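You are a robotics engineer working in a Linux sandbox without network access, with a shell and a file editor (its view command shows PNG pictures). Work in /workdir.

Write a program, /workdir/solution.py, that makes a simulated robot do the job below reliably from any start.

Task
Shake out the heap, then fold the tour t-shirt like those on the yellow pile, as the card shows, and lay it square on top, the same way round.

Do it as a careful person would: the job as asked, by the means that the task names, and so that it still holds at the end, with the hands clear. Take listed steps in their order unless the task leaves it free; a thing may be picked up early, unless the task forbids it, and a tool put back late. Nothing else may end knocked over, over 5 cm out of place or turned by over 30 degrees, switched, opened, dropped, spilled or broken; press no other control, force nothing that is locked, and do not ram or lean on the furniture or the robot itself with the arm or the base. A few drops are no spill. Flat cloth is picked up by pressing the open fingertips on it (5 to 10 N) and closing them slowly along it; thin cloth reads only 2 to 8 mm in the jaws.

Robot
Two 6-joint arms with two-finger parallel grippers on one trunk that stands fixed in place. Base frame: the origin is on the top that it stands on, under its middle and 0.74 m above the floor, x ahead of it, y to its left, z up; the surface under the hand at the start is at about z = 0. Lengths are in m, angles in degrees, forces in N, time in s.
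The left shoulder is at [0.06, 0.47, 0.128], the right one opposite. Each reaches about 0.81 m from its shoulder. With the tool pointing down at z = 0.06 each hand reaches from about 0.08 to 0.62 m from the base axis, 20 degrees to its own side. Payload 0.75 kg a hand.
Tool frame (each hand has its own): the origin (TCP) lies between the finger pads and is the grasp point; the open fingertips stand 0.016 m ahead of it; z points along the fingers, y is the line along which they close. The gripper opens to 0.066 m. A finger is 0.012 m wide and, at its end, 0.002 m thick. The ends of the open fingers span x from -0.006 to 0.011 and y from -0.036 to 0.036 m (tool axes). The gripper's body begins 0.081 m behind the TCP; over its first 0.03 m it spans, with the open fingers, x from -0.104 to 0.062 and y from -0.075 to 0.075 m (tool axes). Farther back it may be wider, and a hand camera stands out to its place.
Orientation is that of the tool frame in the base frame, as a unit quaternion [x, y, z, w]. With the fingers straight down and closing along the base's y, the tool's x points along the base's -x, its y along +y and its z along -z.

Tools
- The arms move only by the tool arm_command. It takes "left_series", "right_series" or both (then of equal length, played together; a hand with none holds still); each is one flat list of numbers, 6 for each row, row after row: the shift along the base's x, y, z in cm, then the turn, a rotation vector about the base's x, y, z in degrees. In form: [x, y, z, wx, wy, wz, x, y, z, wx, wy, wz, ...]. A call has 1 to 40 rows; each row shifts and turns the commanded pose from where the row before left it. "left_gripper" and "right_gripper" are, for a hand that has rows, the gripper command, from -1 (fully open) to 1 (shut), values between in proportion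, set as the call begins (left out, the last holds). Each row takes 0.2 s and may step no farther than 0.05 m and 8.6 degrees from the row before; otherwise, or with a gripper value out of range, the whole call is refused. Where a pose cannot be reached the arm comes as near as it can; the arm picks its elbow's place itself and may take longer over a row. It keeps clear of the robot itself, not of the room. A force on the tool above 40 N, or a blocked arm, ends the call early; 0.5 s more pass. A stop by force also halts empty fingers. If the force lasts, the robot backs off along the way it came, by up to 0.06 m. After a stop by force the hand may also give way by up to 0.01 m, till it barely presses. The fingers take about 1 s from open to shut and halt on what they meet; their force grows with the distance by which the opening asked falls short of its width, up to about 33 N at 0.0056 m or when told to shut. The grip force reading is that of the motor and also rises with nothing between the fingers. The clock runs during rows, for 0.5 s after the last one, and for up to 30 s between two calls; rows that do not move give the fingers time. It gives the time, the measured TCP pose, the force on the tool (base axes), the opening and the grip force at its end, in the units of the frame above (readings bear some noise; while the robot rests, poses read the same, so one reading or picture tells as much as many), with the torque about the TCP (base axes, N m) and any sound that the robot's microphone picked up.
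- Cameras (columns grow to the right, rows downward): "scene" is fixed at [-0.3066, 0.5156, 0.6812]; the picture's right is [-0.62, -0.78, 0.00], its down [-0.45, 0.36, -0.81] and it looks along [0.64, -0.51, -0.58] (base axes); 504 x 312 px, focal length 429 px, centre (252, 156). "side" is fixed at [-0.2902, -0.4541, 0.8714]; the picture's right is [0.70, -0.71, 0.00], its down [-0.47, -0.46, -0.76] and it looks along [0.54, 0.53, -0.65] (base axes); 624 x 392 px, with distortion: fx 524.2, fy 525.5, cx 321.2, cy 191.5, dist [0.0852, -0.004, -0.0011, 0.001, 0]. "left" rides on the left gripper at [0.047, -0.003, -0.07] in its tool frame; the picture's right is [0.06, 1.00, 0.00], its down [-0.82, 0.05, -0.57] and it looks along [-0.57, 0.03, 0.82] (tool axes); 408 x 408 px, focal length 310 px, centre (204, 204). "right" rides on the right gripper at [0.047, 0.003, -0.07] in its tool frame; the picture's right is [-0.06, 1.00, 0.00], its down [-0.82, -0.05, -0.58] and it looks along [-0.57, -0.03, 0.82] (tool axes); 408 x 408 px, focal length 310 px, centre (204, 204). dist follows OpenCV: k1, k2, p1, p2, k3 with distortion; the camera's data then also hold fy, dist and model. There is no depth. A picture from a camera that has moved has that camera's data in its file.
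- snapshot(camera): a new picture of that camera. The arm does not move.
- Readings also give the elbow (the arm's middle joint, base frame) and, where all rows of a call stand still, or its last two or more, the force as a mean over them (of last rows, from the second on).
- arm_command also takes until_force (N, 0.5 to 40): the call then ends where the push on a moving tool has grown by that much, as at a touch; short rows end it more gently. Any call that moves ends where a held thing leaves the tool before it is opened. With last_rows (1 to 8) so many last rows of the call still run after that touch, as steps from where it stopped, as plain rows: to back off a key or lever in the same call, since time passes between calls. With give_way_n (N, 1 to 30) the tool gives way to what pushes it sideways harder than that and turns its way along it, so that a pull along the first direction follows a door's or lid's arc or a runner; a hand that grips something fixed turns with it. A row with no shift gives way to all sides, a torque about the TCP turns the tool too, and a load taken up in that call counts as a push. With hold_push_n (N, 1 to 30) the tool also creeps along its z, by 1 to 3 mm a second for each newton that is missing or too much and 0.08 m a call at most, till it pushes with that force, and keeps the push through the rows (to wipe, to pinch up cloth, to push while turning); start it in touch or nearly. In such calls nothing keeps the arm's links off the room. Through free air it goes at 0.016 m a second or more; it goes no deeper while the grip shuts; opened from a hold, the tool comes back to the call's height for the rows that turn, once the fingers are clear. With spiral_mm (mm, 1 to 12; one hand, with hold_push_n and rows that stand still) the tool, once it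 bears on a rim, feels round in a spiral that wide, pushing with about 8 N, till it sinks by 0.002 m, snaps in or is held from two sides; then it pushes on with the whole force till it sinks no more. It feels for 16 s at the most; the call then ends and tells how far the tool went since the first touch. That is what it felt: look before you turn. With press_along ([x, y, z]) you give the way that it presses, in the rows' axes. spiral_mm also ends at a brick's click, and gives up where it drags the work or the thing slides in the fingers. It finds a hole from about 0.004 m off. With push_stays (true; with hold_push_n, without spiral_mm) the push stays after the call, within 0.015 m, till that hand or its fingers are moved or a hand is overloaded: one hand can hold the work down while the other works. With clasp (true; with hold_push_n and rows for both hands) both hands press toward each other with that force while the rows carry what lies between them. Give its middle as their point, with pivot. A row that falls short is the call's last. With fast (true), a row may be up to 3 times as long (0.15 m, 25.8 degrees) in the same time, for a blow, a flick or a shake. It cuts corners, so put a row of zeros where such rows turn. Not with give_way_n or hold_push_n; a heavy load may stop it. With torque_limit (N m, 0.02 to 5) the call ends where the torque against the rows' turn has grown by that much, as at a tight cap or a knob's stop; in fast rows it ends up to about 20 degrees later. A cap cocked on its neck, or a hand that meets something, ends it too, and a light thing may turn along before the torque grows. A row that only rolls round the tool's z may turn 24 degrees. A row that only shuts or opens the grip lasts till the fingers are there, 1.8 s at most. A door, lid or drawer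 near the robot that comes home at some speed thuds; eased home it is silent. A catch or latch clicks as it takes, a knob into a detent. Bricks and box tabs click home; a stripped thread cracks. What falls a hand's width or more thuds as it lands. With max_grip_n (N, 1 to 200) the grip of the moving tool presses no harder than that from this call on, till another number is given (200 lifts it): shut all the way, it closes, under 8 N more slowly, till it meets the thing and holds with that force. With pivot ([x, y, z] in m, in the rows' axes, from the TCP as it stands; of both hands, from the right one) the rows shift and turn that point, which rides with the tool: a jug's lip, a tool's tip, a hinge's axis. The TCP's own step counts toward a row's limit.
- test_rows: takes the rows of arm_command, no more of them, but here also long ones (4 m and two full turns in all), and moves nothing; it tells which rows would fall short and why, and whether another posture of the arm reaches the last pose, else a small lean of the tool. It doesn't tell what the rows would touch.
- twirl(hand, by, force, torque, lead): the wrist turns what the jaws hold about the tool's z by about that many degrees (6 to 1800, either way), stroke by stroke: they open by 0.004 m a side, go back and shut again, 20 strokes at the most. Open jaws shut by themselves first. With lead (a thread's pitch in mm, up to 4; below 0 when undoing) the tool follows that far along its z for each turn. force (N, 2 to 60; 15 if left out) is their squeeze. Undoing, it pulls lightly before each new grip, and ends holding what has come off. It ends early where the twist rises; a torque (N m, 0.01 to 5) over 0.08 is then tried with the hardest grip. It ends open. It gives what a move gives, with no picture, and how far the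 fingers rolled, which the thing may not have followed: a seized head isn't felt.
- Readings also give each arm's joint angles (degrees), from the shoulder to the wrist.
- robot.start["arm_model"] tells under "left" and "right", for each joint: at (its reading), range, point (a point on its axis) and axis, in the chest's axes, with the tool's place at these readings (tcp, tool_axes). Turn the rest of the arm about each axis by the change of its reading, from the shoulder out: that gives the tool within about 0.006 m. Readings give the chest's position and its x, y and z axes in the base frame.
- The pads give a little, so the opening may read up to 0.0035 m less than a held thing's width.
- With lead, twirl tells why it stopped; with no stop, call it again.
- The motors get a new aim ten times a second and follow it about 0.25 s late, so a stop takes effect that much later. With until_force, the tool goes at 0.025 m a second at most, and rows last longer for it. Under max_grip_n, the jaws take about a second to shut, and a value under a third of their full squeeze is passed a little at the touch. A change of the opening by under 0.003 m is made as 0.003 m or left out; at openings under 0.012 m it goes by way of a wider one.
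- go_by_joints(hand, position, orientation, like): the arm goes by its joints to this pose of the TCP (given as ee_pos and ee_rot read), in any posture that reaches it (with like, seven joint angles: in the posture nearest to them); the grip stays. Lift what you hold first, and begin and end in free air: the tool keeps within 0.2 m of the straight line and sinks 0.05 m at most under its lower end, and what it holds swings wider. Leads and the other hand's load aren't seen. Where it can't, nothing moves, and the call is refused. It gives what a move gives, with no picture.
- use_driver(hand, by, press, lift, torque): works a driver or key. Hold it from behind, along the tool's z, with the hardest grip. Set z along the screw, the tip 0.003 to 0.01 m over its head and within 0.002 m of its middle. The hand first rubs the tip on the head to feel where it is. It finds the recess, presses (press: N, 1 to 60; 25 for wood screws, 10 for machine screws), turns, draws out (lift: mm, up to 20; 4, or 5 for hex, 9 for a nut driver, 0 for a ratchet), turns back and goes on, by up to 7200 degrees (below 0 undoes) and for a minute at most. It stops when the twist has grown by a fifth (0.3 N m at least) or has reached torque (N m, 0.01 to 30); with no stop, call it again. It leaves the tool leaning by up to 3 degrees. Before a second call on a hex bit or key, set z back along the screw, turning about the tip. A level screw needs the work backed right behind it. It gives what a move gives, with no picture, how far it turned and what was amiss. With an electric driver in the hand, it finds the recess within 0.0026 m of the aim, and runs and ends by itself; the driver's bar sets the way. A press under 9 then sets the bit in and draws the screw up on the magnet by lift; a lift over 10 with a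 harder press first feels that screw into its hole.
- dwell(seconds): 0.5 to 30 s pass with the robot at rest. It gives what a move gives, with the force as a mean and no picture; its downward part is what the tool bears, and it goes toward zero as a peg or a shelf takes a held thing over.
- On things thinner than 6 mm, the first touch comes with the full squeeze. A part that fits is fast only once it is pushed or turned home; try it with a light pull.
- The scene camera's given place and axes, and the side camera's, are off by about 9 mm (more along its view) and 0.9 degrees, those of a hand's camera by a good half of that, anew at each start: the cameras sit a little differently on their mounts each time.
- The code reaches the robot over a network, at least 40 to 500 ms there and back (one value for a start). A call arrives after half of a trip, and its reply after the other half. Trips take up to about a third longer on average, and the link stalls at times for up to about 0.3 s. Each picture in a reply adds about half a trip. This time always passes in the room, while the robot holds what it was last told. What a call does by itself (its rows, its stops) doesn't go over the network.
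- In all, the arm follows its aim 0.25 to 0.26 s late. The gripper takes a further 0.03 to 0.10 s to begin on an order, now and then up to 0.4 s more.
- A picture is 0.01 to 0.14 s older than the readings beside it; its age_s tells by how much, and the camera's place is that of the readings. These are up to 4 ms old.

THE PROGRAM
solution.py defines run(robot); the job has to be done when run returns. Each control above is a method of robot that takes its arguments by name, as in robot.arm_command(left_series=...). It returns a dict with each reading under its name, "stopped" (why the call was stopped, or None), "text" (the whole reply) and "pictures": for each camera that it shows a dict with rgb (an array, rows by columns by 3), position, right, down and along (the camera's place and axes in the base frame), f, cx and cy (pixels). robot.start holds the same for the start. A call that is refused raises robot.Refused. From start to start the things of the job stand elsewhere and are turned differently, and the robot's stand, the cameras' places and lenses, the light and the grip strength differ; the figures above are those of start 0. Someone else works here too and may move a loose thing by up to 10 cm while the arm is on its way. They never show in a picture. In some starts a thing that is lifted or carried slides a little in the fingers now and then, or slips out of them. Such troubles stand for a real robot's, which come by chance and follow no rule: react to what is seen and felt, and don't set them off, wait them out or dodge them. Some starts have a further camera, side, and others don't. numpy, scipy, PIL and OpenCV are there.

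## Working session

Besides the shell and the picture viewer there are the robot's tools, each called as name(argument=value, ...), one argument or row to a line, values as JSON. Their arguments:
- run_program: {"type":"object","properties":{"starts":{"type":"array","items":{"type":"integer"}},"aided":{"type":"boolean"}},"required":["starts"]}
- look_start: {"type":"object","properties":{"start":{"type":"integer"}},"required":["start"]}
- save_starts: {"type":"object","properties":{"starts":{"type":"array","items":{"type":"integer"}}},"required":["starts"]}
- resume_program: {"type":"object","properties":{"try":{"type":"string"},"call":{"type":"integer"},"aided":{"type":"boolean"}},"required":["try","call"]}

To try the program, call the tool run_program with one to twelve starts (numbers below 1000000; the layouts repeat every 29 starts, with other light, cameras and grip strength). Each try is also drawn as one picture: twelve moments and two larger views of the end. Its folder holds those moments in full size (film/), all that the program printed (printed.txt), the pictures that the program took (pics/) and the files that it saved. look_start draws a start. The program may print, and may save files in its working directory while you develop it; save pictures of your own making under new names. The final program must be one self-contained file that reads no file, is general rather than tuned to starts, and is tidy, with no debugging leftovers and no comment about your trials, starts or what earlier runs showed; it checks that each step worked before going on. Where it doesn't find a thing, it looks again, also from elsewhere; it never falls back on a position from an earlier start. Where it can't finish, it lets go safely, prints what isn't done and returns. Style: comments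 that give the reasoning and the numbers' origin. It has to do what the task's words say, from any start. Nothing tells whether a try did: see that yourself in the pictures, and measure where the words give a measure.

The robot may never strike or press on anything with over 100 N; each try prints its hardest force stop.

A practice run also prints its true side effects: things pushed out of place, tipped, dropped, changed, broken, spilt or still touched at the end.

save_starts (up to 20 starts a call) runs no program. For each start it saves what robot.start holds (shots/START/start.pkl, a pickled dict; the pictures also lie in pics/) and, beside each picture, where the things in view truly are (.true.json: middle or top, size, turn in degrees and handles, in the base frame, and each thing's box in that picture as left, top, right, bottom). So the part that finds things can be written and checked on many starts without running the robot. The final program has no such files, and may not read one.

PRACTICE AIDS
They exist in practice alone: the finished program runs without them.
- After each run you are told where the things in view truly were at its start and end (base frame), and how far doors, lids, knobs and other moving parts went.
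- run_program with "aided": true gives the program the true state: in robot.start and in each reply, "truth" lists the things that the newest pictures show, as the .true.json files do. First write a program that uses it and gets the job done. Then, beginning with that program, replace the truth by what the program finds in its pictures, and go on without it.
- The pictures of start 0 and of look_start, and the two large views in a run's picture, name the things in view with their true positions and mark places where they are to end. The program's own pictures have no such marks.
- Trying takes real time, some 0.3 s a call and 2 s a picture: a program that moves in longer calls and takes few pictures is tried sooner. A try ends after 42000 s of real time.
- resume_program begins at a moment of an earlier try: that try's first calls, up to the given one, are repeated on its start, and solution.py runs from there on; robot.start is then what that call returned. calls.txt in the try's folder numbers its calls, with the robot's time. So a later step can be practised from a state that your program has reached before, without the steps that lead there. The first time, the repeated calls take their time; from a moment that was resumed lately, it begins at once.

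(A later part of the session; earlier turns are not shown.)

View /workdir/runs/005_start3/film.png

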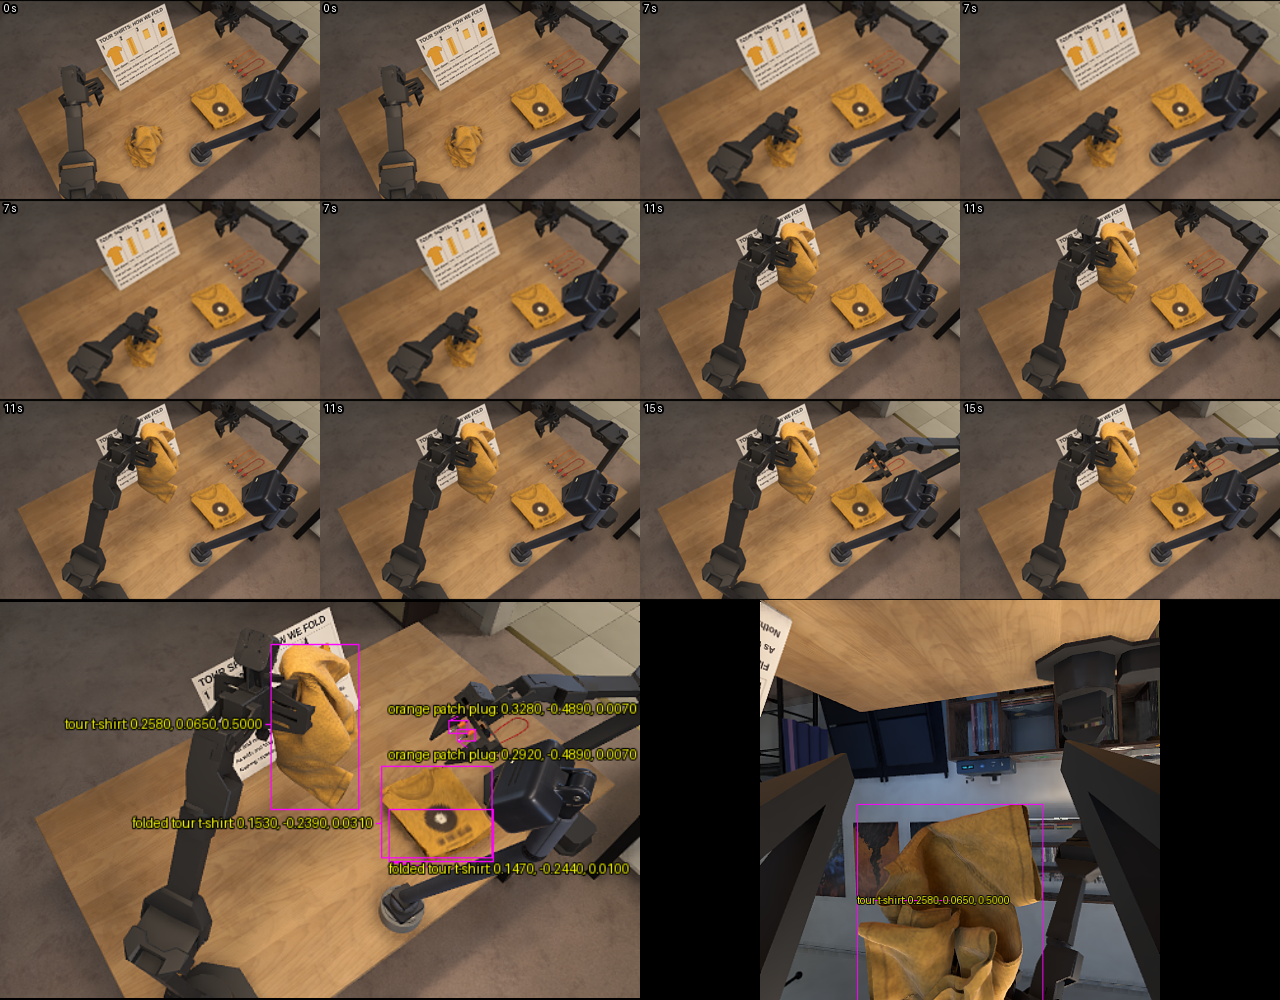

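View /workdir/view/a.jpg

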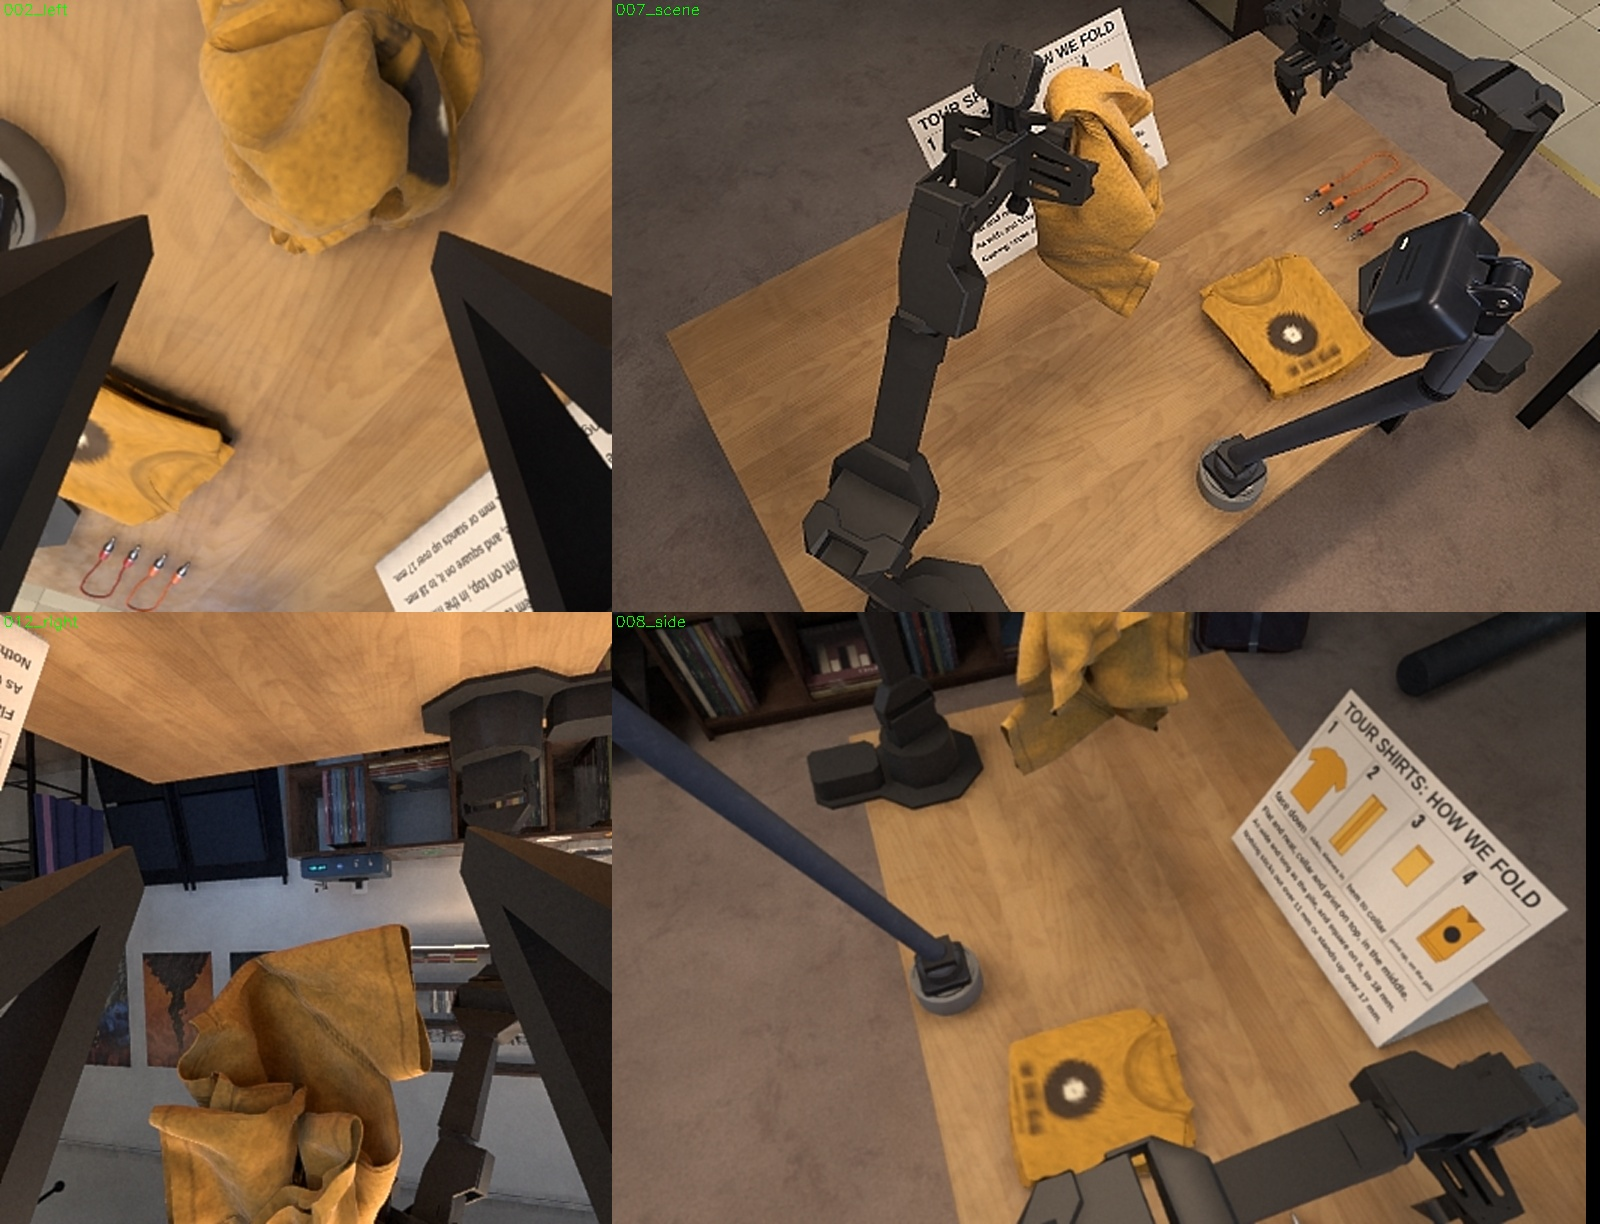

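run_program(
  starts=[0,1,5,8,9,11,12,14,18,21,23,28],
  aided=true,
)

```text
start 0: the program ran to its end; ended at 33 s after 49 calls; force stops 1, the hardest at 48 N; side effects: none; picture: runs/006_start0/film.png
truly, at the start (base frame, m): tour t-shirt middle [0.127, 0.139, 0.035], its own corners (two of the hem, then the upper outer ends) [[0.102, 0.199, 0.001], [0.149, 0.148, 0.001], [0.115, 0.033, 0.002], [0.087, 0.115, 0.001]], the middle of its top edge [0.106, 0.124, 0.078], 17% lying open; orange patch plug middle [0.278, -0.539, 0.007], turned 11.0 degrees; orange patch plug middle [0.242, -0.539, 0.007], turned 172.0 degrees; red patch plug middle [0.203, -0.539, 0.007], turned 8.0 degrees; orange patch lead middle [0.26, -0.65, 0.003]; folding card middle [0.556, -0.136, 0.133], turned -95.0 degrees; folded tour t-shirt middle [0.061, -0.228, 0.031], turned -74.0 degrees
truly, at the end (base frame, m): tour t-shirt middle [0.127, 0.139, 0.035], its own corners (two of the hem, then the upper outer ends) [[0.102, 0.199, 0.001], [0.149, 0.148, 0.001], [0.115, 0.033, 0.002], [0.087, 0.115, 0.001]], the middle of its top edge [0.106, 0.124, 0.078], 17% lying open; folding card middle [0.556, -0.136, 0.133], turned -95.0 degrees; folded tour t-shirt middle [0.061, -0.228, 0.031], turned -74.0 degrees; folded tour t-shirt middle [0.057, -0.235, 0.01], turned -77.0 degrees
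left 1 dt 0.9 [ 0.38   0.25  -0.005] err [-0.5  2.  21. ] [-0.9 -0.3 -0.2] [-1.5, 1.5, 0.9] 0.066 stopped in row 2 (left hand): the force on the tool passed its limit at 48 N (the readings are from after the stop); the commanded pose is now the measured one
right 1 dt 0.9 [ 0.37  -0.08  -0.005] err [-1.9  0.  24.3] [ 0.9 -0.3  0.6] [0.6, -1.7, 2.4] 0.066 stopped in row 2 (left hand): the force on the tool passed its limit at 48 N (the readings are from after the stop); the commanded pose is now the measured one
left 1 dt 2.4 [ 0.38   0.25  -0.005] err [ 0.   1.2 21. ] [-1.2 -0.5 -0.2] [2.3, -0.6, 1.2] 0.0 None
right 1 dt 2.4 [ 0.37  -0.08  -0.005] err [-2.   0.1 24.3] [ 0.9 -0.3  0.6] [-0.4, -0.8, 0.5] 0.0 None
left 2 dt 1.2 [0.38 0.25 0.05] err [-2.6  2.3 13.5] [-0.6  0.5 -0.3] [0.1, 0.0, -2.7] 0.0329 None
right 2 dt 1.2 [ 0.37 -0.08  0.05] err [-3.5 -2.6 12.8] [-0.2  0.5  0.6] [0.0, 0.3, -2.3] 0.0329 None
left 2 dt 3.7 [ 0.38  0.25 -0.01] err [ 2.  -0.4 26. ] [-1.5 -1.  -0.2] [1.2, -1.7, 0.8] 0.0329 stopped in row 2 (left hand): the force on the tool changed by as much as was asked; the commanded pose now lies on the row's line, as far along as the tool got
right 2 dt 3.7 [ 0.37 -0.08 -0.01] err [-0.2  2.4 31.5] [ 1.5 -0.8  0.6] [-0.6, -0.8, -0.1] 0.0329 stopped in row 2 (left hand): the force on the tool changed by as much as was asked; the commanded pose now lies on the row's line, as far along as the tool got
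time_s: 32.3
left_ee_pos: [0.3816, 0.2499, 0.0159]
left_ee_rot: [0.298, 0.954, -0.009, 0.01]
left_force: [-1.5, 1.3, 11.2]
left_mean force: [-1.55, 1.53, 8.43]
left_moment: [0.04, 0.31, -0.12]
left_width: 0.0329
left_gripper_force: 0.0
left_joint angles: [34.0, 17.2, 0.0, 109.9, 0.9, 51.5, -1.2]
left_elbow: [0.181, 0.388, 0.397]
right_ee_pos: [0.3717, -0.0749, 0.0189]
right_ee_rot: [-0.439, 0.898, 0.012, 0.019]
right_force: [-0.7, -0.4, 11.9]
right_mean force: [-0.33, -0.14, 4.44]
right_moment: [-0.16, 0.32, 0.06]
right_width: 0.0329
right_gripper_force: 0.1
right_joint angles: [51.6, 34.8, 0.0, 79.2, 0.4, 63.4, -0.7]
right_elbow: [0.1969, -0.298, 0.3401]
left joints allow a turn about the tool's z of: [170.0, -170.0]
right joints allow a turn about the tool's z of: [170.0, -170.0]
chest position: [-0.0001, -0.0001, 0.128]
chest axes: [[1.0, 0.0, 0.0003], [0.0, 1.0, 0.0001], [-0.0003, -0.0001, 1.0]]
stops so far: 1, the hardest at 48 N
33.1 [0.3774, 0.2527, 0.0309] [0.3678, -0.0803, 0.025]
wall end 79095.26825666428 /workdir/runs/006_start0 True

start 1: the program ran to its end; ended at 42 s after 49 calls; force stops 1, the hardest at 49 N; side effects: none; picture: runs/006_start1/film.png
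truly, at the start (base frame, m): tour t-shirt middle [0.186, 0.163, 0.036], its own corners (two of the hem, then the upper outer ends) [[0.259, 0.159, 0.003], [0.174, 0.142, 0.02], [0.17, 0.264, 0.001], [0.24, 0.086, 0.001]], the middle of its top edge [0.093, 0.211, 0.003], 17% lying open; orange patch plug middle [0.328, -0.489, 0.007], turned 11.0 degrees; orange patch plug middle [0.292, -0.489, 0.007], turned 172.0 degrees; red patch plug middle [0.253, -0.489, 0.007], turned 8.0 degrees; orange patch lead middle [0.31, -0.6, 0.003]; red patch plug middle [0.217, -0.489, 0.007], turned 155.0 degrees; red patch lead middle [0.235, -0.6, 0.003]; folded tour t-shirt middle [0.168, -0.239, 0.031], turned -118.0 degrees; folded tour t-shirt middle [0.16, -0.242, 0.01], turned -121.0 degrees
truly, at the end (base frame, m): tour t-shirt middle [0.186, 0.163, 0.036], its own corners (two of the hem, then the upper outer ends) [[0.259, 0.159, 0.003], [0.174, 0.142, 0.02], [0.17, 0.264, 0.001], [0.24, 0.086, 0.001]], the middle of its top edge [0.093, 0.211, 0.003], 17% lying open; folding card middle [0.598, 0.019, 0.133], turned -94.0 degrees; folded tour t-shirt middle [0.168, -0.239, 0.031], turned -118.0 degrees; folded tour t-shirt middle [0.16, -0.242, 0.01], turned -121.0 degrees; orange patch plug middle [0.328, -0.489, 0.007], turned 11.0 degrees; orange patch plug middle [0.292, -0.489, 0.007], turned 172.0 degrees; red patch plug middle [0.253, -0.489, 0.007], turned 8.0 degrees; red patch plug middle [0.217, -0.489, 0.007], turned 155.0 degrees
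t 1 dt 1.2 [ 0.38   0.25  -0.005] err [-1.4  2.6 20.7] [-0.3 -0.7 -0. ] [0.4, 0.3, 0.3] 0.0659 stopped in row 3 (left hand): the force on the tool passed its limit at 49 N (the readings are from after the stop); the commanded pose is now the measured one
right 1 dt 1.2 [ 0.37  -0.08  -0.005] err [ 0.5 -0.4 23.9] [ 1.3 -0.8  0.4] [-0.4, -0.5, 4.2] 0.0659 stopped in row 3 (left hand): the force on the tool passed its limit at 49 N (the readings are from after the stop); the commanded pose is now the measured one
left 1 dt 3.3 [ 0.38   0.25  -0.005] err [-1.4  2.8 20.9] [-0.2 -0.8 -0. ] [-0.1, -0.2, 0.3] 0.0 None
right 1 dt 3.3 [ 0.37  -0.08  -0.005] err [ 0.7 -0.3 24. ] [ 1.3 -1.   0.4] [-0.4, -0.1, 0.1] 0.0 None
left 2 dt 1.9 [0.38 0.25 0.05] err [-4.5  3.4 11.1] [ 0.1  0.4 -0. ] [1.0, -1.9, -2.8] 0.0329 None
right 2 dt 1.9 [ 0.37 -0.08  0.05] err [-0.2 -1.7 13.1] [ 0.2 -0.2  0.4] [0.3, -0.1, -2.6] 0.0329 None
left 2 dt 4.1 [ 0.38  0.25 -0.01] err [ 0.   1.7 25.7] [-0.7 -1.4 -0.2] [1.4, -1.5, 1.7] 0.0329 stopped in row 2 (left hand): the force on the tool changed by as much as was asked; the commanded pose now lies on the row's line, as far along as the tool got
right 2 dt 4.1 [ 0.37 -0.08 -0.01] err [ 3.3  3.2 30.3] [ 1.7 -1.4  0.4] [-0.5, 0.0, -1.0] 0.0329 stopped in row 2 (left hand): the force on the tool changed by as much as was asked; the commanded pose now lies on the row's line, as far along as the tool got
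time_s: 40.9
left_ee_pos: [0.3792, 0.2525, 0.0157]
left_ee_rot: [0.298, 0.954, -0.001, 0.01]
left_force: [-2.8, 2.0, 13.0]
left_mean force: [-1.91, 1.52, 8.5]
left_moment: [-0.04, 0.37, -0.07]
left_width: 0.0329
left_gripper_force: 0.1
left_joint angles: [34.4, 16.9, 0.0, 110.6, -0.3, 51.5, -0.2]
left_elbow: [0.1789, 0.389, 0.3981]
right_ee_pos: [0.3755, -0.0742, 0.0183]
right_ee_rot: [-0.439, 0.898, 0.012, 0.024]
right_force: [-1.4, -1.9, 11.8]
right_mean force: [-0.23, -0.47, 4.35]
right_moment: [-0.1, 0.28, 0.08]
right_width: 0.0329
right_gripper_force: 0.1
right_joint angles: [51.5, 35.1, 0.0, 78.9, 0.0, 63.0, -0.6]
right_elbow: [0.1979, -0.2969, 0.3389]
left joints allow a turn about the tool's z of: [170.0, -170.0]
right joints allow a turn about the tool's z of: [170.0, -170.0]
chest position: [0.0001, 0.0, 0.128]
chest axes: [[1.0, 0.0, 0.0003], [0.0, 1.0, 0.0001], [-0.0003, -0.0001, 1.0]]
stops so far: 1, the hardest at 49 N
41.8 [0.3753, 0.2551, 0.0315] [0.3713, -0.0793, 0.0228]
wall end 79111.84403014183 /workdir/runs/006_start1 True

start 5: the program ran to its end; ended at 42 s after 49 calls; force stops 1, the hardest at 47 N; side effects: none; picture: runs/006_start5/film.png
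truly, at the start (base frame, m): tour t-shirt middle [0.194, 0.127, 0.036], its own corners (two of the hem, then the upper outer ends) [[0.121, 0.131, 0.003], [0.206, 0.148, 0.02], [0.21, 0.026, 0.001], [0.14, 0.204, 0.001]], the middle of its top edge [0.287, 0.079, 0.003], 17% lying open; orange patch plug middle [0.328, -0.539, 0.007], turned 11.0 degrees; orange patch plug middle [0.292, -0.539, 0.007], turned 172.0 degrees; red patch plug middle [0.253, -0.539, 0.007], turned 8.0 degrees; red patch plug middle [0.217, -0.539, 0.007], turned 155.0 degrees; orange patch lead middle [0.31, -0.65, 0.003]; red patch lead middle [0.235, -0.65, 0.003]; folded tour t-shirt middle [0.115, -0.21, 0.031], turned -75.0 degrees; folded tour t-shirt middle [0.111, -0.217, 0.01], turned -78.0 degrees
truly, at the end (base frame, m): tour t-shirt middle [0.194, 0.127, 0.036], its own corners (two of the hem, then the upper outer ends) [[0.121, 0.131, 0.003], [0.206, 0.148, 0.02], [0.21, 0.026, 0.001], [0.14, 0.204, 0.001]], the middle of its top edge [0.287, 0.079, 0.003], 17% lying open; folding card middle [0.604, -0.032, 0.133], turned -82.0 degrees; folded tour t-shirt middle [0.115, -0.21, 0.031], turned -75.0 degrees; folded tour t-shirt middle [0.111, -0.217, 0.01], turned -78.0 degrees
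8 None
left 1 dt 1.1 [ 0.38   0.25  -0.005] err [-1.7  2.2 22.8] [-0.8 -0.6 -0.4] [-1.3, 1.4, -0.3] 0.066 stopped in row 2 (left hand): the force on the tool passed its limit at 47 N (the readings are from after the stop); the commanded pose is now the measured one
right 1 dt 1.1 [ 0.37  -0.08  -0.005] err [ 1.2 -2.8 21.3] [ 0.8 -0.1  0.4] [-0.8, -1.3, 1.4] 0.066 stopped in row 2 (left hand): the force on the tool passed its limit at 47 N (the readings are from after the stop); the commanded pose is now the measured one
left 1 dt 3.4 [ 0.38   0.25  -0.005] err [-0.8  1.7 22.7] [-1.  -0.8 -0.4] [0.7, -1.3, 0.0] 0.0 None
right 1 dt 3.4 [ 0.37  -0.08  -0.005] err [ 0.5 -2.3 21.5] [ 0.8 -0.1  0.4] [0.0, -0.2, -0.1] 0.0 None
left 2 dt 1.8 [0.38 0.25 0.05] err [-3.5  3.8 12.5] [-0.2  0.3 -0.4] [0.6, 0.6, -2.7] 0.033 None
right 2 dt 1.8 [ 0.37 -0.08  0.05] err [-0.3 -3.9 11.5] [-0.2  0.5  0.6] [-0.7, 0.4, -1.9] 0.033 None
left 2 dt 4.2 [ 0.38  0.25 -0.01] err [-0.6  1.2 27.5] [-1.2 -1.2 -0.4] [2.1, -1.1, 2.1] 0.033 stopped in row 2 (left hand): the force on the tool changed by as much as was asked; the commanded pose now lies on the row's line, as far along as the tool got
right 2 dt 4.2 [ 0.37 -0.08 -0.01] err [ 2.9  0.  28.2] [ 1.3 -0.6  0.4] [-0.3, -1.2, -0.4] 0.033 stopped in row 2 (left hand): the force on the tool changed by as much as was asked; the commanded pose now lies on the row's line, as far along as the tool got
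time_s: 40.9
left_ee_pos: [0.3786, 0.2521, 0.0175]
left_ee_rot: [0.3, 0.954, -0.006, 0.01]
left_force: [-4.0, 2.8, 12.6]
left_mean force: [-2.75, 1.94, 7.58]
left_moment: [0.04, 0.35, -0.06]
left_width: 0.033
left_gripper_force: 0.1
left_joint angles: [34.3, 16.6, 0.0, 110.6, 0.3, 51.5, -0.9]
left_elbow: [0.1781, 0.3898, 0.398]
right_ee_pos: [0.3749, -0.0777, 0.0165]
right_ee_rot: [-0.438, 0.899, 0.011, 0.017]
right_force: [-1.8, -2.7, 12.4]
right_mean force: [-0.86, -0.89, 4.21]
right_moment: [-0.15, 0.35, 0.06]
right_width: 0.033
right_gripper_force: 0.1
right_joint angles: [51.1, 35.2, 0.0, 79.0, 0.3, 63.6, -1.1]
right_elbow: [0.1989, -0.298, 0.3391]
left joints allow a turn about the tool's z of: [170.0, -170.0]
right joints allow a turn about the tool's z of: [170.0, -170.0]
chest position: [-0.0, -0.0001, 0.128]
chest axes: [[1.0, 0.0, 0.0003], [0.0, 1.0, 0.0001], [-0.0003, -0.0001, 1.0]]
stops so far: 1, the hardest at 47 N
41.8 [0.3754, 0.254, 0.0332] [0.3708, -0.0826, 0.0218]
wall end 79077.9548125267 /workdir/runs/006_start5 True

start 8: the program ran to its end; ended at 37 s after 49 calls; force stops 1, the hardest at 46 N; side effects: none; picture: runs/006_start8/film.png
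truly, at the start (base frame, m): tour t-shirt middle [0.177, 0.189, 0.035], its own corners (two of the hem, then the upper outer ends) [[0.152, 0.249, 0.001], [0.199, 0.198, 0.001], [0.165, 0.083, 0.002], [0.137, 0.165, 0.001]], the middle of its top edge [0.156, 0.174, 0.078], 17% lying open; orange patch plug middle [0.328, -0.489, 0.007], turned 11.0 degrees; orange patch plug middle [0.292, -0.489, 0.007], turned 172.0 degrees; red patch plug middle [0.253, -0.489, 0.007], turned 8.0 degrees; orange patch lead middle [0.31, -0.6, 0.003]; red patch plug middle [0.217, -0.489, 0.007], turned 155.0 degrees; red patch lead middle [0.235, -0.6, 0.003]; folded tour t-shirt middle [0.16, -0.22, 0.031], turned -79.0 degrees; folded tour t-shirt middle [0.155, -0.226, 0.01], turned -82.0 degrees
truly, at the end (base frame, m): tour t-shirt middle [0.177, 0.189, 0.035], its own corners (two of the hem, then the upper outer ends) [[0.152, 0.249, 0.001], [0.199, 0.198, 0.001], [0.165, 0.083, 0.002], [0.137, 0.165, 0.001]], the middle of its top edge [0.156, 0.174, 0.078], 17% lying open; folding card middle [0.595, -0.045, 0.133], turned -100.0 degrees; folded tour t-shirt middle [0.16, -0.22, 0.031], turned -79.0 degrees; folded tour t-shirt middle [0.155, -0.226, 0.01], turned -82.0 degrees; orange patch plug middle [0.328, -0.489, 0.007], turned 11.0 degrees; orange patch plug middle [0.292, -0.489, 0.007], turned 172.0 degrees; red patch plug middle [0.253, -0.489, 0.007], turned 8.0 degrees; red patch plug middle [0.217, -0.489, 0.007], turned 155.0 degrees
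 20.7] 0.0656 None
left 1 dt 1.0 [ 0.38   0.25  -0.005] err [ 0.5  1.4 21.1] [-0.2 -0.7  0.2] [0.0, -0.8, 3.0] 0.0656 stopped in row 2 (left hand): the force on the tool passed its limit at 46 N (the readings are from after the stop); the commanded pose is now the measured one
right 1 dt 1.0 [ 0.37  -0.08  -0.005] err [ 0.6 -0.6 22.6] [ 1.1 -0.6  0.4] [-1.3, -1.4, 2.9] 0.066 stopped in row 2 (left hand): the force on the tool passed its limit at 46 N (the readings are from after the stop); the commanded pose is now the measured one
left 1 dt 2.8 [ 0.38   0.25  -0.005] err [ 0.2  1.2 21.2] [-0.4 -0.5  0.2] [-0.8, 1.0, -0.3] 0.0 None
right 1 dt 2.8 [ 0.37  -0.08  -0.005] err [ 0.5 -0.5 22.7] [ 1.1 -0.6  0.3] [0.4, 0.0, 0.5] 0.0 None
left 2 dt 1.5 [0.38 0.25 0.05] err [-1.1  2.9 12.2] [0.5 0.4 0.1] [-0.5, 0.2, -2.1] 0.033 None
right 2 dt 1.5 [ 0.37 -0.08  0.05] err [-1.8 -1.9 11.1] [0.3 0.3 0.3] [-0.5, 0.3, -2.0] 0.033 None
left 2 dt 3.9 [ 0.38  0.25 -0.01] err [ 3.3 -0.3 26.3] [-0.6 -1.   0.1] [0.4, -0.6, 1.4] 0.033 stopped in row 2 (left hand): the force on the tool changed by as much as was asked; the commanded pose now lies on the row's line, as far along as the tool got
right 2 dt 3.9 [ 0.37 -0.08 -0.01] err [ 1.1  0.1 29.1] [ 1.3 -0.8  0.4] [0.1, -0.3, -0.7] 0.033 stopped in row 2 (left hand): the force on the tool changed by as much as was asked; the commanded pose now lies on the row's line, as far along as the tool got
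time_s: 36.0
left_ee_pos: [0.3832, 0.2498, 0.0162]
left_ee_rot: [0.296, 0.955, -0.002, 0.01]
left_force: [-2.9, 1.4, 12.7]
left_mean force: [-1.36, 0.95, 7.96]
left_moment: [0.29, 0.18, 0.0]
left_width: 0.033
left_gripper_force: 0.0
left_joint angles: [34.3, 17.6, 0.0, 109.4, -0.2, 51.9, -0.1]
left_elbow: [0.182, 0.387, 0.3961]
right_ee_pos: [0.3723, -0.0782, 0.017]
right_ee_rot: [-0.438, 0.899, 0.01, 0.017]
right_force: [-0.3, -2.1, 11.9]
right_mean force: [0.19, -0.08, 5.28]
right_moment: [-0.16, 0.34, 0.11]
right_width: 0.033
right_gripper_force: 0.0
right_joint angles: [51.4, 34.8, 0.0, 79.5, 0.2, 63.5, -0.6]
right_elbow: [0.197, -0.2981, 0.3399]
left joints allow a turn about the tool's z of: [170.0, -170.0]
right joints allow a turn about the tool's z of: [170.0, -170.0]
chest position: [-0.0001, 0.0, 0.128]
chest axes: [[1.0, 0.0, 0.0003], [0.0, 1.0, 0.0001], [-0.0003, -0.0001, 1.0]]
stops so far: 1, the hardest at 46 N
36.9 [0.378, 0.2533, 0.0291] [0.368, -0.0837, 0.0221]
wall end 79101.8161072731 /workdir/runs/006_start8 True

start 9: the program ran to its end; ended at 48 s after 49 calls; force stops 1, the hardest at 48 N; side effects: none; picture: runs/006_start9/film.png
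truly, at the start (base frame, m): tour t-shirt middle [0.153, 0.101, 0.035], its own corners (two of the hem, then the upper outer ends) [[0.178, 0.041, 0.001], [0.131, 0.092, 0.001], [0.165, 0.207, 0.002], [0.193, 0.125, 0.001]], the middle of its top edge [0.174, 0.116, 0.078], 17% lying open; orange patch plug middle [0.278, -0.539, 0.007], turned 11.0 degrees; orange patch plug middle [0.242, -0.539, 0.007], turned 172.0 degrees; red patch plug middle [0.203, -0.539, 0.007], turned 8.0 degrees; orange patch lead middle [0.26, -0.65, 0.003]; red patch plug middle [0.167, -0.539, 0.007], turned 155.0 degrees; red patch lead middle [0.185, -0.65, 0.003]; folded tour t-shirt middle [0.138, -0.21, 0.031], turned -76.0 degrees; folded tour t-shirt middle [0.134, -0.217, 0.01], turned -78.0 degrees
truly, at the end (base frame, m): tour t-shirt middle [0.153, 0.101, 0.035], its own corners (two of the hem, then the upper outer ends) [[0.178, 0.041, 0.001], [0.131, 0.092, 0.001], [0.165, 0.207, 0.002], [0.193, 0.125, 0.001]], the middle of its top edge [0.174, 0.116, 0.078], 17% lying open; folding card middle [0.582, -0.052, 0.133], turned -92.0 degrees; folded tour t-shirt middle [0.138, -0.21, 0.031], turned -76.0 degrees; folded tour t-shirt middle [0.134, -0.217, 0.01], turned -78.0 degrees
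5.2, 21.7] 0.0659 None
left 1 dt 1.2 [ 0.38   0.25  -0.005] err [ 1.1  2.9 21.8] [-0.4 -0.8  0.5] [-0.3, -0.2, 3.1] 0.0659 stopped in row 2 (left hand): the force on the tool passed its limit at 48 N (the readings are from after the stop); the commanded pose is now the measured one
right 1 dt 1.2 [ 0.37  -0.08  -0.005] err [ 0.6 -1.6 22.5] [ 0.9 -0.6  0.3] [-0.6, -2.1, 3.4] 0.0659 stopped in row 2 (left hand): the force on the tool passed its limit at 48 N (the readings are from after the stop); the commanded pose is now the measured one
left 1 dt 4.4 [ 0.38   0.25  -0.005] err [ 0.6  2.6 21.9] [-0.3 -0.7  0.6] [1.0, -0.9, 0.1] 0.0 None
right 1 dt 4.4 [ 0.37  -0.08  -0.005] err [ 1.5 -1.9 22.4] [ 0.7 -0.7  0.4] [-0.4, -0.7, -0.7] 0.0 None
left 2 dt 2.2 [0.38 0.25 0.05] err [-1.3  4.4 13.9] [0.3 0.2 0.5] [0.8, 0.4, -1.9] 0.0329 None
right 2 dt 2.2 [ 0.37 -0.08  0.05] err [ 0.4 -3.3 10. ] [-0.2  0.2  0.4] [0.2, 0.0, -3.0] 0.0329 None
left 2 dt 2.6 [ 0.38  0.25 -0.01] err [ 1.7  2.5 73.2] [-0.2 -0.5  0.5] [0.2, 0.0, -0.8] 0.0329 stopped in row 1 (right hand): the force on the tool changed by as much as was asked; the commanded pose now lies on the row's line, as far along as the tool got
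right 2 dt 2.6 [ 0.37 -0.08 -0.01] err [ 2.3 -0.6 68.3] [ 0.7 -0.6  0.4] [0.4, 0.0, -0.3] 0.0329 stopped in row 1 (right hand): the force on the tool changed by as much as was asked; the commanded pose now lies on the row's line, as far along as the tool got
time_s: 46.8
left_ee_pos: [0.3846, 0.2506, 0.0549]
left_ee_rot: [0.292, 0.956, -0.002, 0.013]
left_force: [1.0, 0.0, 1.9]
left_mean force: [0.9, -0.1, 1.0]
left_moment: [0.01, 0.07, -0.01]
left_width: 0.0329
left_gripper_force: 0.1
left_joint angles: [34.2, 13.4, 0.0, 106.9, -0.3, 58.2, 0.3]
left_elbow: [0.1651, 0.3981, 0.4061]
right_ee_pos: [0.3738, -0.0786, 0.0524]
right_ee_rot: [-0.437, 0.899, 0.007, 0.014]
right_force: [0.8, 1.2, 1.8]
right_mean force: [0.4, 0.59, 0.96]
right_moment: [-0.08, 0.0, -0.01]
right_width: 0.0329
right_gripper_force: 0.1
right_joint angles: [51.3, 32.5, 0.0, 76.3, 0.0, 69.4, -0.7]
right_elbow: [0.1922, -0.305, 0.349]
left joints allow a turn about the tool's z of: [170.0, -170.0]
right joints allow a turn about the tool's z of: [170.0, -170.0]
chest position: [0.0001, -0.0, 0.128]
chest axes: [[1.0, 0.0, 0.0], [0.0, 1.0, 0.0], [0.0, 0.0, 1.0]]
stops so far: 1, the hardest at 48 N
47.8 [0.3797, 0.2539, 0.0709] [0.3708, -0.0822, 0.0629]
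wall end 79135.00391459465 /workdir/runs/006_start9 True

start 11: the program ran to its end; ended at 36 s after 49 calls; force stops 1, the hardest at 48 N; side effects: none; picture: runs/006_start11/film.png
truly, at the start (base frame, m): tour t-shirt middle [0.177, 0.139, 0.035], its own corners (two of the hem, then the upper outer ends) [[0.152, 0.199, 0.001], [0.199, 0.148, 0.001], [0.165, 0.033, 0.002], [0.137, 0.115, 0.001]], the middle of its top edge [0.156, 0.124, 0.078], 17% lying open; orange patch plug middle [0.328, -0.539, 0.007], turned 11.0 degrees; orange patch plug middle [0.292, -0.539, 0.007], turned 172.0 degrees; red patch plug middle [0.253, -0.539, 0.007], turned 8.0 degrees; red patch plug middle [0.217, -0.539, 0.007], turned 155.0 degrees; orange patch lead middle [0.31, -0.65, 0.003]; red patch lead middle [0.235, -0.65, 0.003]; folded tour t-shirt middle [0.177, -0.208, 0.031], turned -76.0 degrees; folded tour t-shirt middle [0.173, -0.215, 0.01], turned -79.0 degrees; folding card middle [0.61, -0.1, 0.133], turned -98.0 degrees
truly, at the end (base frame, m): tour t-shirt middle [0.177, 0.139, 0.035], its own corners (two of the hem, then the upper outer ends) [[0.152, 0.199, 0.001], [0.199, 0.148, 0.001], [0.165, 0.033, 0.002], [0.137, 0.115, 0.001]], the middle of its top edge [0.156, 0.124, 0.078], 17% lying open; folded tour t-shirt middle [0.177, -0.208, 0.031], turned -76.0 degrees; folded tour t-shirt middle [0.173, -0.215, 0.01], turned -79.0 degrees; folding card middle [0.61, -0.1, 0.133], turned -98.0 degrees
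0.0657 None
right 1 dt 1.2 [ 0.37  -0.08   0.005] err [-0.6 -0.3 10.4] [ 0.5 -0.4  0.2] [-3.2, -1.7, 16.2] 0.0657 None
left 1 dt 1.2 [0.38 0.25 0.  ] err [-1.1  1.4 17.7] [-0.6 -0.5 -0.3] [-8.9, 9.1, 35.7] 0.0657 None
right 1 dt 1.2 [ 0.37 -0.08  0.  ] err [-0.6 -0.3 15.3] [ 0.6 -0.5  0.1] [-4.9, -4.7, 20.2] 0.0657 None
left 1 dt 1.0 [ 0.38   0.25  -0.005] err [-0.9  1.7 23.1] [-0.6 -0.5 -0.3] [-0.5, -0.1, 3.1] 0.0661 stopped in row 2 (left hand): the force on the tool passed its limit at 48 N (the readings are from after the stop); the commanded pose is now the measured one
right 1 dt 1.0 [ 0.37  -0.08  -0.005] err [-0.8 -0.1 20.6] [ 0.7 -0.6  0.1] [-1.8, -0.2, 2.1] 0.0657 stopped in row 2 (left hand): the force on the tool passed its limit at 48 N (the readings are from after the stop); the commanded pose is now the measured one
left 1 dt 2.8 [ 0.38   0.25  -0.005] err [-1.   1.9 23.2] [-0.5 -0.6 -0.3] [-2.0, 0.3, 0.5] 0.0 None
right 1 dt 2.8 [ 0.37  -0.08  -0.005] err [-0.8 -0.1 20.6] [ 0.7 -0.6  0.1] [-0.2, -0.3, 0.0] 0.0 None
left 2 dt 1.4 [0.38 0.25 0.05] err [-2.8  2.7 14.2] [ 0.1  0.7 -0. ] [0.0, 0.5, -3.1] 0.0331 None
right 2 dt 1.4 [ 0.37 -0.08  0.05] err [-3.3 -1.9  8.6] [-0.4  0.2  0.1] [-0.2, 0.5, -2.5] 0.0331 None
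left 2 dt 3.4 [ 0.38  0.25 -0.01] err [ 0.4  0.2 28.1] [-1.  -0.8 -0.2] [0.4, 0.2, 2.2] 0.0331 None
right 2 dt 3.4 [ 0.37 -0.08 -0.01] err [ 0.9  2.3 27.7] [ 1.3 -1.  -0.1] [-0.1, 1.9, 1.8] 0.0331 None
time_s: 35.0
left_ee_pos: [0.3802, 0.25, 0.0172]
left_ee_rot: [0.298, 0.954, -0.006, 0.009]
left_force: [-2.6, 0.3, 9.7]
left_mean force: [-0.97, 1.24, 8.43]
left_moment: [0.02, 0.3, -0.02]
left_width: 0.0331
left_gripper_force: 0.0
left_joint angles: [34.3, 17.0, 0.0, 109.9, 0.4, 51.9, -0.6]
left_elbow: [0.1801, 0.3879, 0.397]
right_ee_pos: [0.371, -0.0778, 0.0147]
right_ee_rot: [-0.434, 0.901, 0.006, 0.013]
right_force: [-1.1, -0.1, 10.5]
right_mean force: [-0.85, -0.5, 8.66]
right_moment: [-0.31, 0.04, -0.09]
right_width: 0.0331
right_gripper_force: 0.1
right_joint angles: [51.6, 35.3, 0.0, 79.1, 0.0, 64.0, 0.0]
right_elbow: [0.1981, -0.296, 0.3382]
left joints allow a turn about the tool's z of: [170.0, -170.0]
right joints allow a turn about the tool's z of: [170.0, -170.0]
chest position: [-0.0, 0.0001, 0.128]
chest axes: [[1.0, 0.0, 0.0003], [0.0, 1.0, 0.0], [-0.0003, 0.0, 1.0]]
stops so far: 1, the hardest at 48 N
35.8 [0.3758, 0.2533, 0.0334] [0.3665, -0.0831, 0.0225]
wall end 79069.38896155357 /workdir/runs/006_start11 True

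start 12: the program ran to its end; ended at 48 s after 49 calls; force stops 1, the hardest at 43 N; side effects: none; picture: runs/006_start12/film.png
truly, at the start (base frame, m): tour t-shirt middle [0.203, 0.101, 0.035], its own corners (two of the hem, then the upper outer ends) [[0.228, 0.041, 0.001], [0.181, 0.092, 0.001], [0.215, 0.207, 0.002], [0.243, 0.125, 0.001]], the middle of its top edge [0.224, 0.116, 0.078], 17% lying open; orange patch plug middle [0.328, -0.539, 0.007], turned 11.0 degrees; orange patch plug middle [0.292, -0.539, 0.007], turned 172.0 degrees; red patch plug middle [0.253, -0.539, 0.007], turned 8.0 degrees; red patch plug middle [0.217, -0.539, 0.007], turned 155.0 degrees; orange patch lead middle [0.31, -0.65, 0.003]; red patch lead middle [0.235, -0.65, 0.003]; folded tour t-shirt middle [0.182, -0.245, 0.031], turned -62.0 degrees; folded tour t-shirt middle [0.18, -0.253, 0.01], turned -64.0 degrees
truly, at the end (base frame, m): tour t-shirt middle [0.203, 0.101, 0.035], its own corners (two of the hem, then the upper outer ends) [[0.228, 0.041, 0.001], [0.181, 0.092, 0.001], [0.215, 0.207, 0.002], [0.243, 0.125, 0.001]], the middle of its top edge [0.224, 0.116, 0.078], 17% lying open; folding card middle [0.597, -0.078, 0.133], turned -79.0 degrees; folded tour t-shirt middle [0.182, -0.245, 0.031], turned -62.0 degrees; folded tour t-shirt middle [0.18, -0.253, 0.01], turned -64.0 degrees
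28.6] 0.0658 None
right 1 dt 1.5 [ 0.37  -0.08   0.005] err [-2.8 -0.5 10.9] [ 0.5 -0.3  0.3] [-1.5, -1.6, 14.7] 0.0658 None
left 1 dt 1.4 [0.38 0.25 0.  ] err [-0.7  3.1 15.9] [-0.7 -0.3  0.1] [-10.5, 10.1, 35.4] 0.0658 None
right 1 dt 1.4 [ 0.37 -0.08  0.  ] err [-2.7 -0.4 15.9] [ 0.6 -0.5 -0.1] [-4.6, -4.4, 20.3] 0.0657 None
left 1 dt 1.3 [ 0.38   0.25  -0.005] err [-0.6  2.9 20.9] [-0.7 -0.3  0.1] [-0.2, 0.5, 3.3] 0.0659 stopped in row 3 (left hand): the force on the tool passed its limit at 43 N (the readings are from after the stop); the commanded pose is now the measured one
right 1 dt 1.3 [ 0.37  -0.08  -0.005] err [-2.7 -0.3 21.1] [ 0.9 -0.7  0. ] [-1.4, -0.7, 2.8] 0.0659 stopped in row 3 (left hand): the force on the tool passed its limit at 43 N (the readings are from after the stop); the commanded pose is now the measured one
left 1 dt 4.1 [ 0.38   0.25  -0.005] err [-0.3  3.5 21. ] [-0.5 -0.3 -0.2] [0.0, -0.5, 0.8] 0.0 None
right 1 dt 4.1 [ 0.37  -0.08  -0.005] err [-2.6 -0.3 21.1] [ 0.9 -0.8  0. ] [0.6, 0.4, -0.2] 0.0 None
left 2 dt 2.2 [0.38 0.25 0.05] err [-1.7  3.4 13.6] [-0.1  0.5 -0.2] [-1.2, -0.3, -2.4] 0.033 None
right 2 dt 2.2 [ 0.37 -0.08  0.05] err [-5.  -3.   8.6] [-0.1  0.3 -0.1] [0.4, -0.6, -2.6] 0.033 None
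left 2 dt 4.2 [ 0.38  0.25 -0.01] err [ 1.9  1.6 26.2] [-1.  -0.9 -0. ] [0.7, 0.3, 4.3] 0.033 None
right 2 dt 4.2 [ 0.37 -0.08 -0.01] err [-1.4  1.1 26.1] [ 1.4 -1.1 -0.1] [0.4, 0.5, 1.5] 0.033 None
time_s: 46.5
left_ee_pos: [0.3819, 0.2516, 0.0161]
left_ee_rot: [0.297, 0.955, -0.006, 0.01]
left_force: [-2.0, 0.6, 11.1]
left_mean force: [-1.56, 0.86, 7.87]
left_moment: [0.02, 0.25, -0.08]
left_width: 0.033
left_gripper_force: 0.1
left_joint angles: [34.0, 17.1, 0.0, 110.1, 0.4, 51.5, -0.9]
left_elbow: [0.18, 0.3889, 0.3972]
right_ee_pos: [0.3685, -0.0792, 0.0155]
right_ee_rot: [-0.434, 0.901, 0.007, 0.014]
right_force: [-0.9, -0.2, 9.5]
right_mean force: [-0.79, -0.63, 9.06]
right_moment: [-0.27, 0.0, -0.04]
right_width: 0.0329
right_gripper_force: 0.0
right_joint angles: [51.7, 34.6, 0.0, 80.2, 0.0, 63.5, 0.2]
right_elbow: [0.1959, -0.2981, 0.3411]
left joints allow a turn about the tool's z of: [170.0, -170.0]
right joints allow a turn about the tool's z of: [170.0, -170.0]
chest position: [-0.0, 0.0, 0.128]
chest axes: [[1.0, 0.0, 0.0002], [0.0, 1.0, 0.0], [-0.0002, 0.0, 1.0]]
stops so far: 1, the hardest at 43 N
47.6 [0.3768, 0.2546, 0.0308] [0.364, -0.0848, 0.0257]
wall end 79146.2583990097 /workdir/runs/006_start12 True

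start 14: the program ran to its end; ended at 50 s after 49 calls; force stops 1, the hardest at 42 N; side effects: none; picture: runs/006_start14/film.png
truly, at the start (base frame, m): tour t-shirt middle [0.177, 0.189, 0.035], its own corners (two of the hem, then the upper outer ends) [[0.152, 0.249, 0.001], [0.199, 0.198, 0.001], [0.165, 0.083, 0.002], [0.137, 0.165, 0.001]], the middle of its top edge [0.156, 0.174, 0.078], 17% lying open; orange patch plug middle [0.292, -0.489, 0.007], turned 172.0 degrees; orange patch plug middle [0.328, -0.489, 0.007], turned 11.0 degrees; red patch plug middle [0.253, -0.489, 0.007], turned 8.0 degrees; red patch plug middle [0.217, -0.489, 0.007], turned 155.0 degrees; orange patch lead middle [0.31, -0.6, 0.003]; red patch lead middle [0.235, -0.6, 0.003]; folded tour t-shirt middle [0.193, -0.25, 0.031], turned -64.0 degrees; folded tour t-shirt middle [0.191, -0.258, 0.01], turned -67.0 degrees
truly, at the end (base frame, m): tour t-shirt middle [0.177, 0.189, 0.035], its own corners (two of the hem, then the upper outer ends) [[0.152, 0.249, 0.001], [0.199, 0.198, 0.001], [0.165, 0.083, 0.002], [0.137, 0.165, 0.001]], the middle of its top edge [0.156, 0.174, 0.078], 17% lying open; folded tour t-shirt middle [0.193, -0.25, 0.031], turned -64.0 degrees; folded tour t-shirt middle [0.191, -0.258, 0.01], turned -67.0 degrees; folding card middle [0.601, 0.037, 0.133], turned -101.0 degrees; orange patch plug middle [0.292, -0.489, 0.007], turned 172.0 degrees; red patch plug middle [0.253, -0.489, 0.007], turned 8.0 degrees; red patch plug middle [0.217, -0.489, 0.007], turned 155.0 degrees
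the stop); the commanded pose is now the measured one
right 1 dt 1.5 [ 0.37 -0.08  0.  ] err [-0.4 -1.8 17.3] [ 0.6 -0.4  0.3] [-0.3, -1.1, 2.5] 0.066 stopped in row 3 (left hand): the force on the tool passed its limit at 42 N (the readings are from after the stop); the commanded pose is now the measured one
left 1 dt 1.4 [ 0.38   0.25  -0.005] err [-0.7  3.7 25.6] [-0.8 -0.6 -0.3] [-4.9, 3.3, 8.4] 0.0658 None
right 1 dt 1.4 [ 0.37  -0.08  -0.005] err [-0.4 -1.8 22.2] [ 0.6 -0.5  0.4] [2.0, 0.0, 8.3] 0.066 None
left 1 dt 4.4 [ 0.38   0.25  -0.005] err [ 0.1  0.2 23.2] [-1.4 -1.1 -0.4] [1.2, -1.6, 1.4] 0.0 None
right 1 dt 4.4 [ 0.37  -0.08  -0.005] err [-7.4  4.4 21.8] [ 1.  -0.5  1.3] [-2.9, 0.5, 4.2] 0.0 None
left 2 dt 2.2 [0.38 0.25 0.05] err [-3.6  4.  12.3] [-0.3  0.5 -0.4] [-0.6, 0.7, -2.7] 0.033 None
right 2 dt 2.2 [ 0.37 -0.08  0.05] err [-3.  -3.9  5.5] [-0.5  0.4  0.3] [-0.4, 0.2, -2.7] 0.033 None
left 2 dt 4.5 [ 0.38  0.25 -0.01] err [ 1.   0.6 29.3] [-1.4 -1.1 -0.5] [-0.2, 0.5, 1.2] 0.0328 stopped in row 2 (left hand): the force on the tool changed by as much as was asked; the commanded pose now lies on the row's line, as far along as the tool got
right 2 dt 4.5 [ 0.37 -0.08 -0.01] err [-1.7 -2.1 27.3] [ 0.6 -0.4  0.4] [-2.2, -2.8, -0.4] 0.033 stopped in row 2 (left hand): the force on the tool changed by as much as was asked; the commanded pose now lies on the row's line, as far along as the tool got
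time_s: 48.4
left_ee_pos: [0.3809, 0.2505, 0.019]
left_ee_rot: [0.301, 0.954, -0.009, 0.013]
left_force: [-4.6, 3.1, 12.4]
left_mean force: [-3.96, 2.95, 8.02]
left_moment: [-0.07, 0.2, -0.1]
left_width: 0.0328
left_gripper_force: 0.2
left_joint angles: [34.1, 16.6, 0.0, 110.2, 0.6, 51.5, -1.3]
left_elbow: [0.178, 0.3899, 0.3992]
right_ee_pos: [0.3695, -0.0805, 0.0169]
right_ee_rot: [-0.438, 0.899, 0.007, 0.01]
right_force: [-0.3, -0.9, 10.9]
right_mean force: [0.12, -0.01, 6.73]
right_moment: [-0.16, 0.31, 0.08]
right_width: 0.0328
right_gripper_force: 0.1
right_joint angles: [51.5, 34.7, 0.0, 79.7, 0.2, 64.2, -0.5]
right_elbow: [0.1971, -0.2979, 0.341]
left joints allow a turn about the tool's z of: [170.0, -170.0]
right joints allow a turn about the tool's z of: [170.0, -170.0]
chest position: [0.0001, -0.0001, 0.1281]
chest axes: [[1.0, 0.0, 0.0003], [0.0, 1.0, 0.0001], [-0.0003, -0.0001, 1.0]]
stops so far: 1, the hardest at 42 N
49.4 [0.3779, 0.2527, 0.0348] [0.3664, -0.0842, 0.0271]
wall end 79116.27819442749 /workdir/runs/006_start14 True

start 18: the program ran to its end; ended at 37 s after 49 calls; force stops 1, the hardest at 46 N; side effects: none; picture: runs/006_start18/film.png
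truly, at the start (base frame, m): tour t-shirt middle [0.186, 0.163, 0.036], its own corners (two of the hem, then the upper outer ends) [[0.259, 0.159, 0.003], [0.174, 0.142, 0.02], [0.17, 0.264, 0.001], [0.24, 0.086, 0.001]], the middle of its top edge [0.093, 0.211, 0.003], 17% lying open; orange patch plug middle [0.328, -0.489, 0.007], turned 11.0 degrees; orange patch plug middle [0.292, -0.489, 0.007], turned 172.0 degrees; red patch plug middle [0.253, -0.489, 0.007], turned 8.0 degrees; orange patch lead middle [0.31, -0.6, 0.003]; red patch plug middle [0.217, -0.489, 0.007], turned 155.0 degrees; red patch lead middle [0.235, -0.6, 0.003]; folded tour t-shirt middle [0.14, -0.222, 0.031], turned -77.0 degrees; folded tour t-shirt middle [0.136, -0.229, 0.01], turned -79.0 degrees
truly, at the end (base frame, m): tour t-shirt middle [0.186, 0.163, 0.036], its own corners (two of the hem, then the upper outer ends) [[0.259, 0.159, 0.003], [0.174, 0.142, 0.02], [0.17, 0.264, 0.001], [0.24, 0.086, 0.001]], the middle of its top edge [0.093, 0.211, 0.003], 17% lying open; folded tour t-shirt middle [0.14, -0.222, 0.031], turned -77.0 degrees; folded tour t-shirt middle [0.136, -0.229, 0.01], turned -79.0 degrees; folding card middle [0.609, 0.063, 0.133], turned -93.0 degrees; orange patch plug middle [0.328, -0.489, 0.007], turned 11.0 degrees; orange patch plug middle [0.292, -0.489, 0.007], turned 172.0 degrees; red patch plug middle [0.253, -0.489, 0.007], turned 8.0 degrees; red patch plug middle [0.217, -0.489, 0.007], turned 155.0 degrees
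0] 0.0656 None
right 1 dt 1.3 [ 0.37  -0.08   0.005] err [-1.5  0.8 11.4] [ 0.2 -0.5  0.2] [-3.3, -2.6, 18.2] 0.0656 None
left 1 dt 1.2 [0.38 0.25 0.  ] err [-1.2  3.3 17. ] [-0.8 -0.2 -0.2] [-7.6, 8.8, 33.5] 0.0656 None
right 1 dt 1.2 [ 0.37 -0.08  0.  ] err [-1.4  0.9 16.4] [ 0.5 -0.7 -0.1] [-6.0, -4.7, 23.5] 0.0656 None
left 1 dt 1.1 [ 0.38   0.25  -0.005] err [-1.1  3.4 22.4] [-0.8 -0.3 -0.3] [1.0, 0.7, 2.2] 0.0658 stopped in row 3 (left hand): the force on the tool passed its limit at 46 N (the readings are from after the stop); the commanded pose is now the measured one
right 1 dt 1.1 [ 0.37  -0.08  -0.005] err [-1.5  1.  21.6] [ 0.7 -0.8 -0.1] [-0.5, -1.3, 2.4] 0.066 stopped in row 3 (left hand): the force on the tool passed its limit at 46 N (the readings are from after the stop); the commanded pose is now the measured one
left 1 dt 2.9 [ 0.38   0.25  -0.005] err [-1.   3.3 22.4] [-0.8 -0.3 -0.3] [-0.4, 0.0, 0.4] 0.0 None
right 1 dt 2.9 [ 0.37  -0.08  -0.005] err [-1.5  1.1 21.7] [ 0.7 -0.8 -0.1] [-0.3, -0.1, -0.1] 0.0 None
left 2 dt 1.4 [0.38 0.25 0.05] err [-2.3  3.9 13.6] [-0.2  0.8 -0.4] [-1.2, -0.2, -3.2] 0.033 None
right 2 dt 1.4 [ 0.37 -0.08  0.05] err [-2.   0.8  8.6] [-0.4  0.1 -0.1] [-0.1, 0.8, -1.8] 0.033 None
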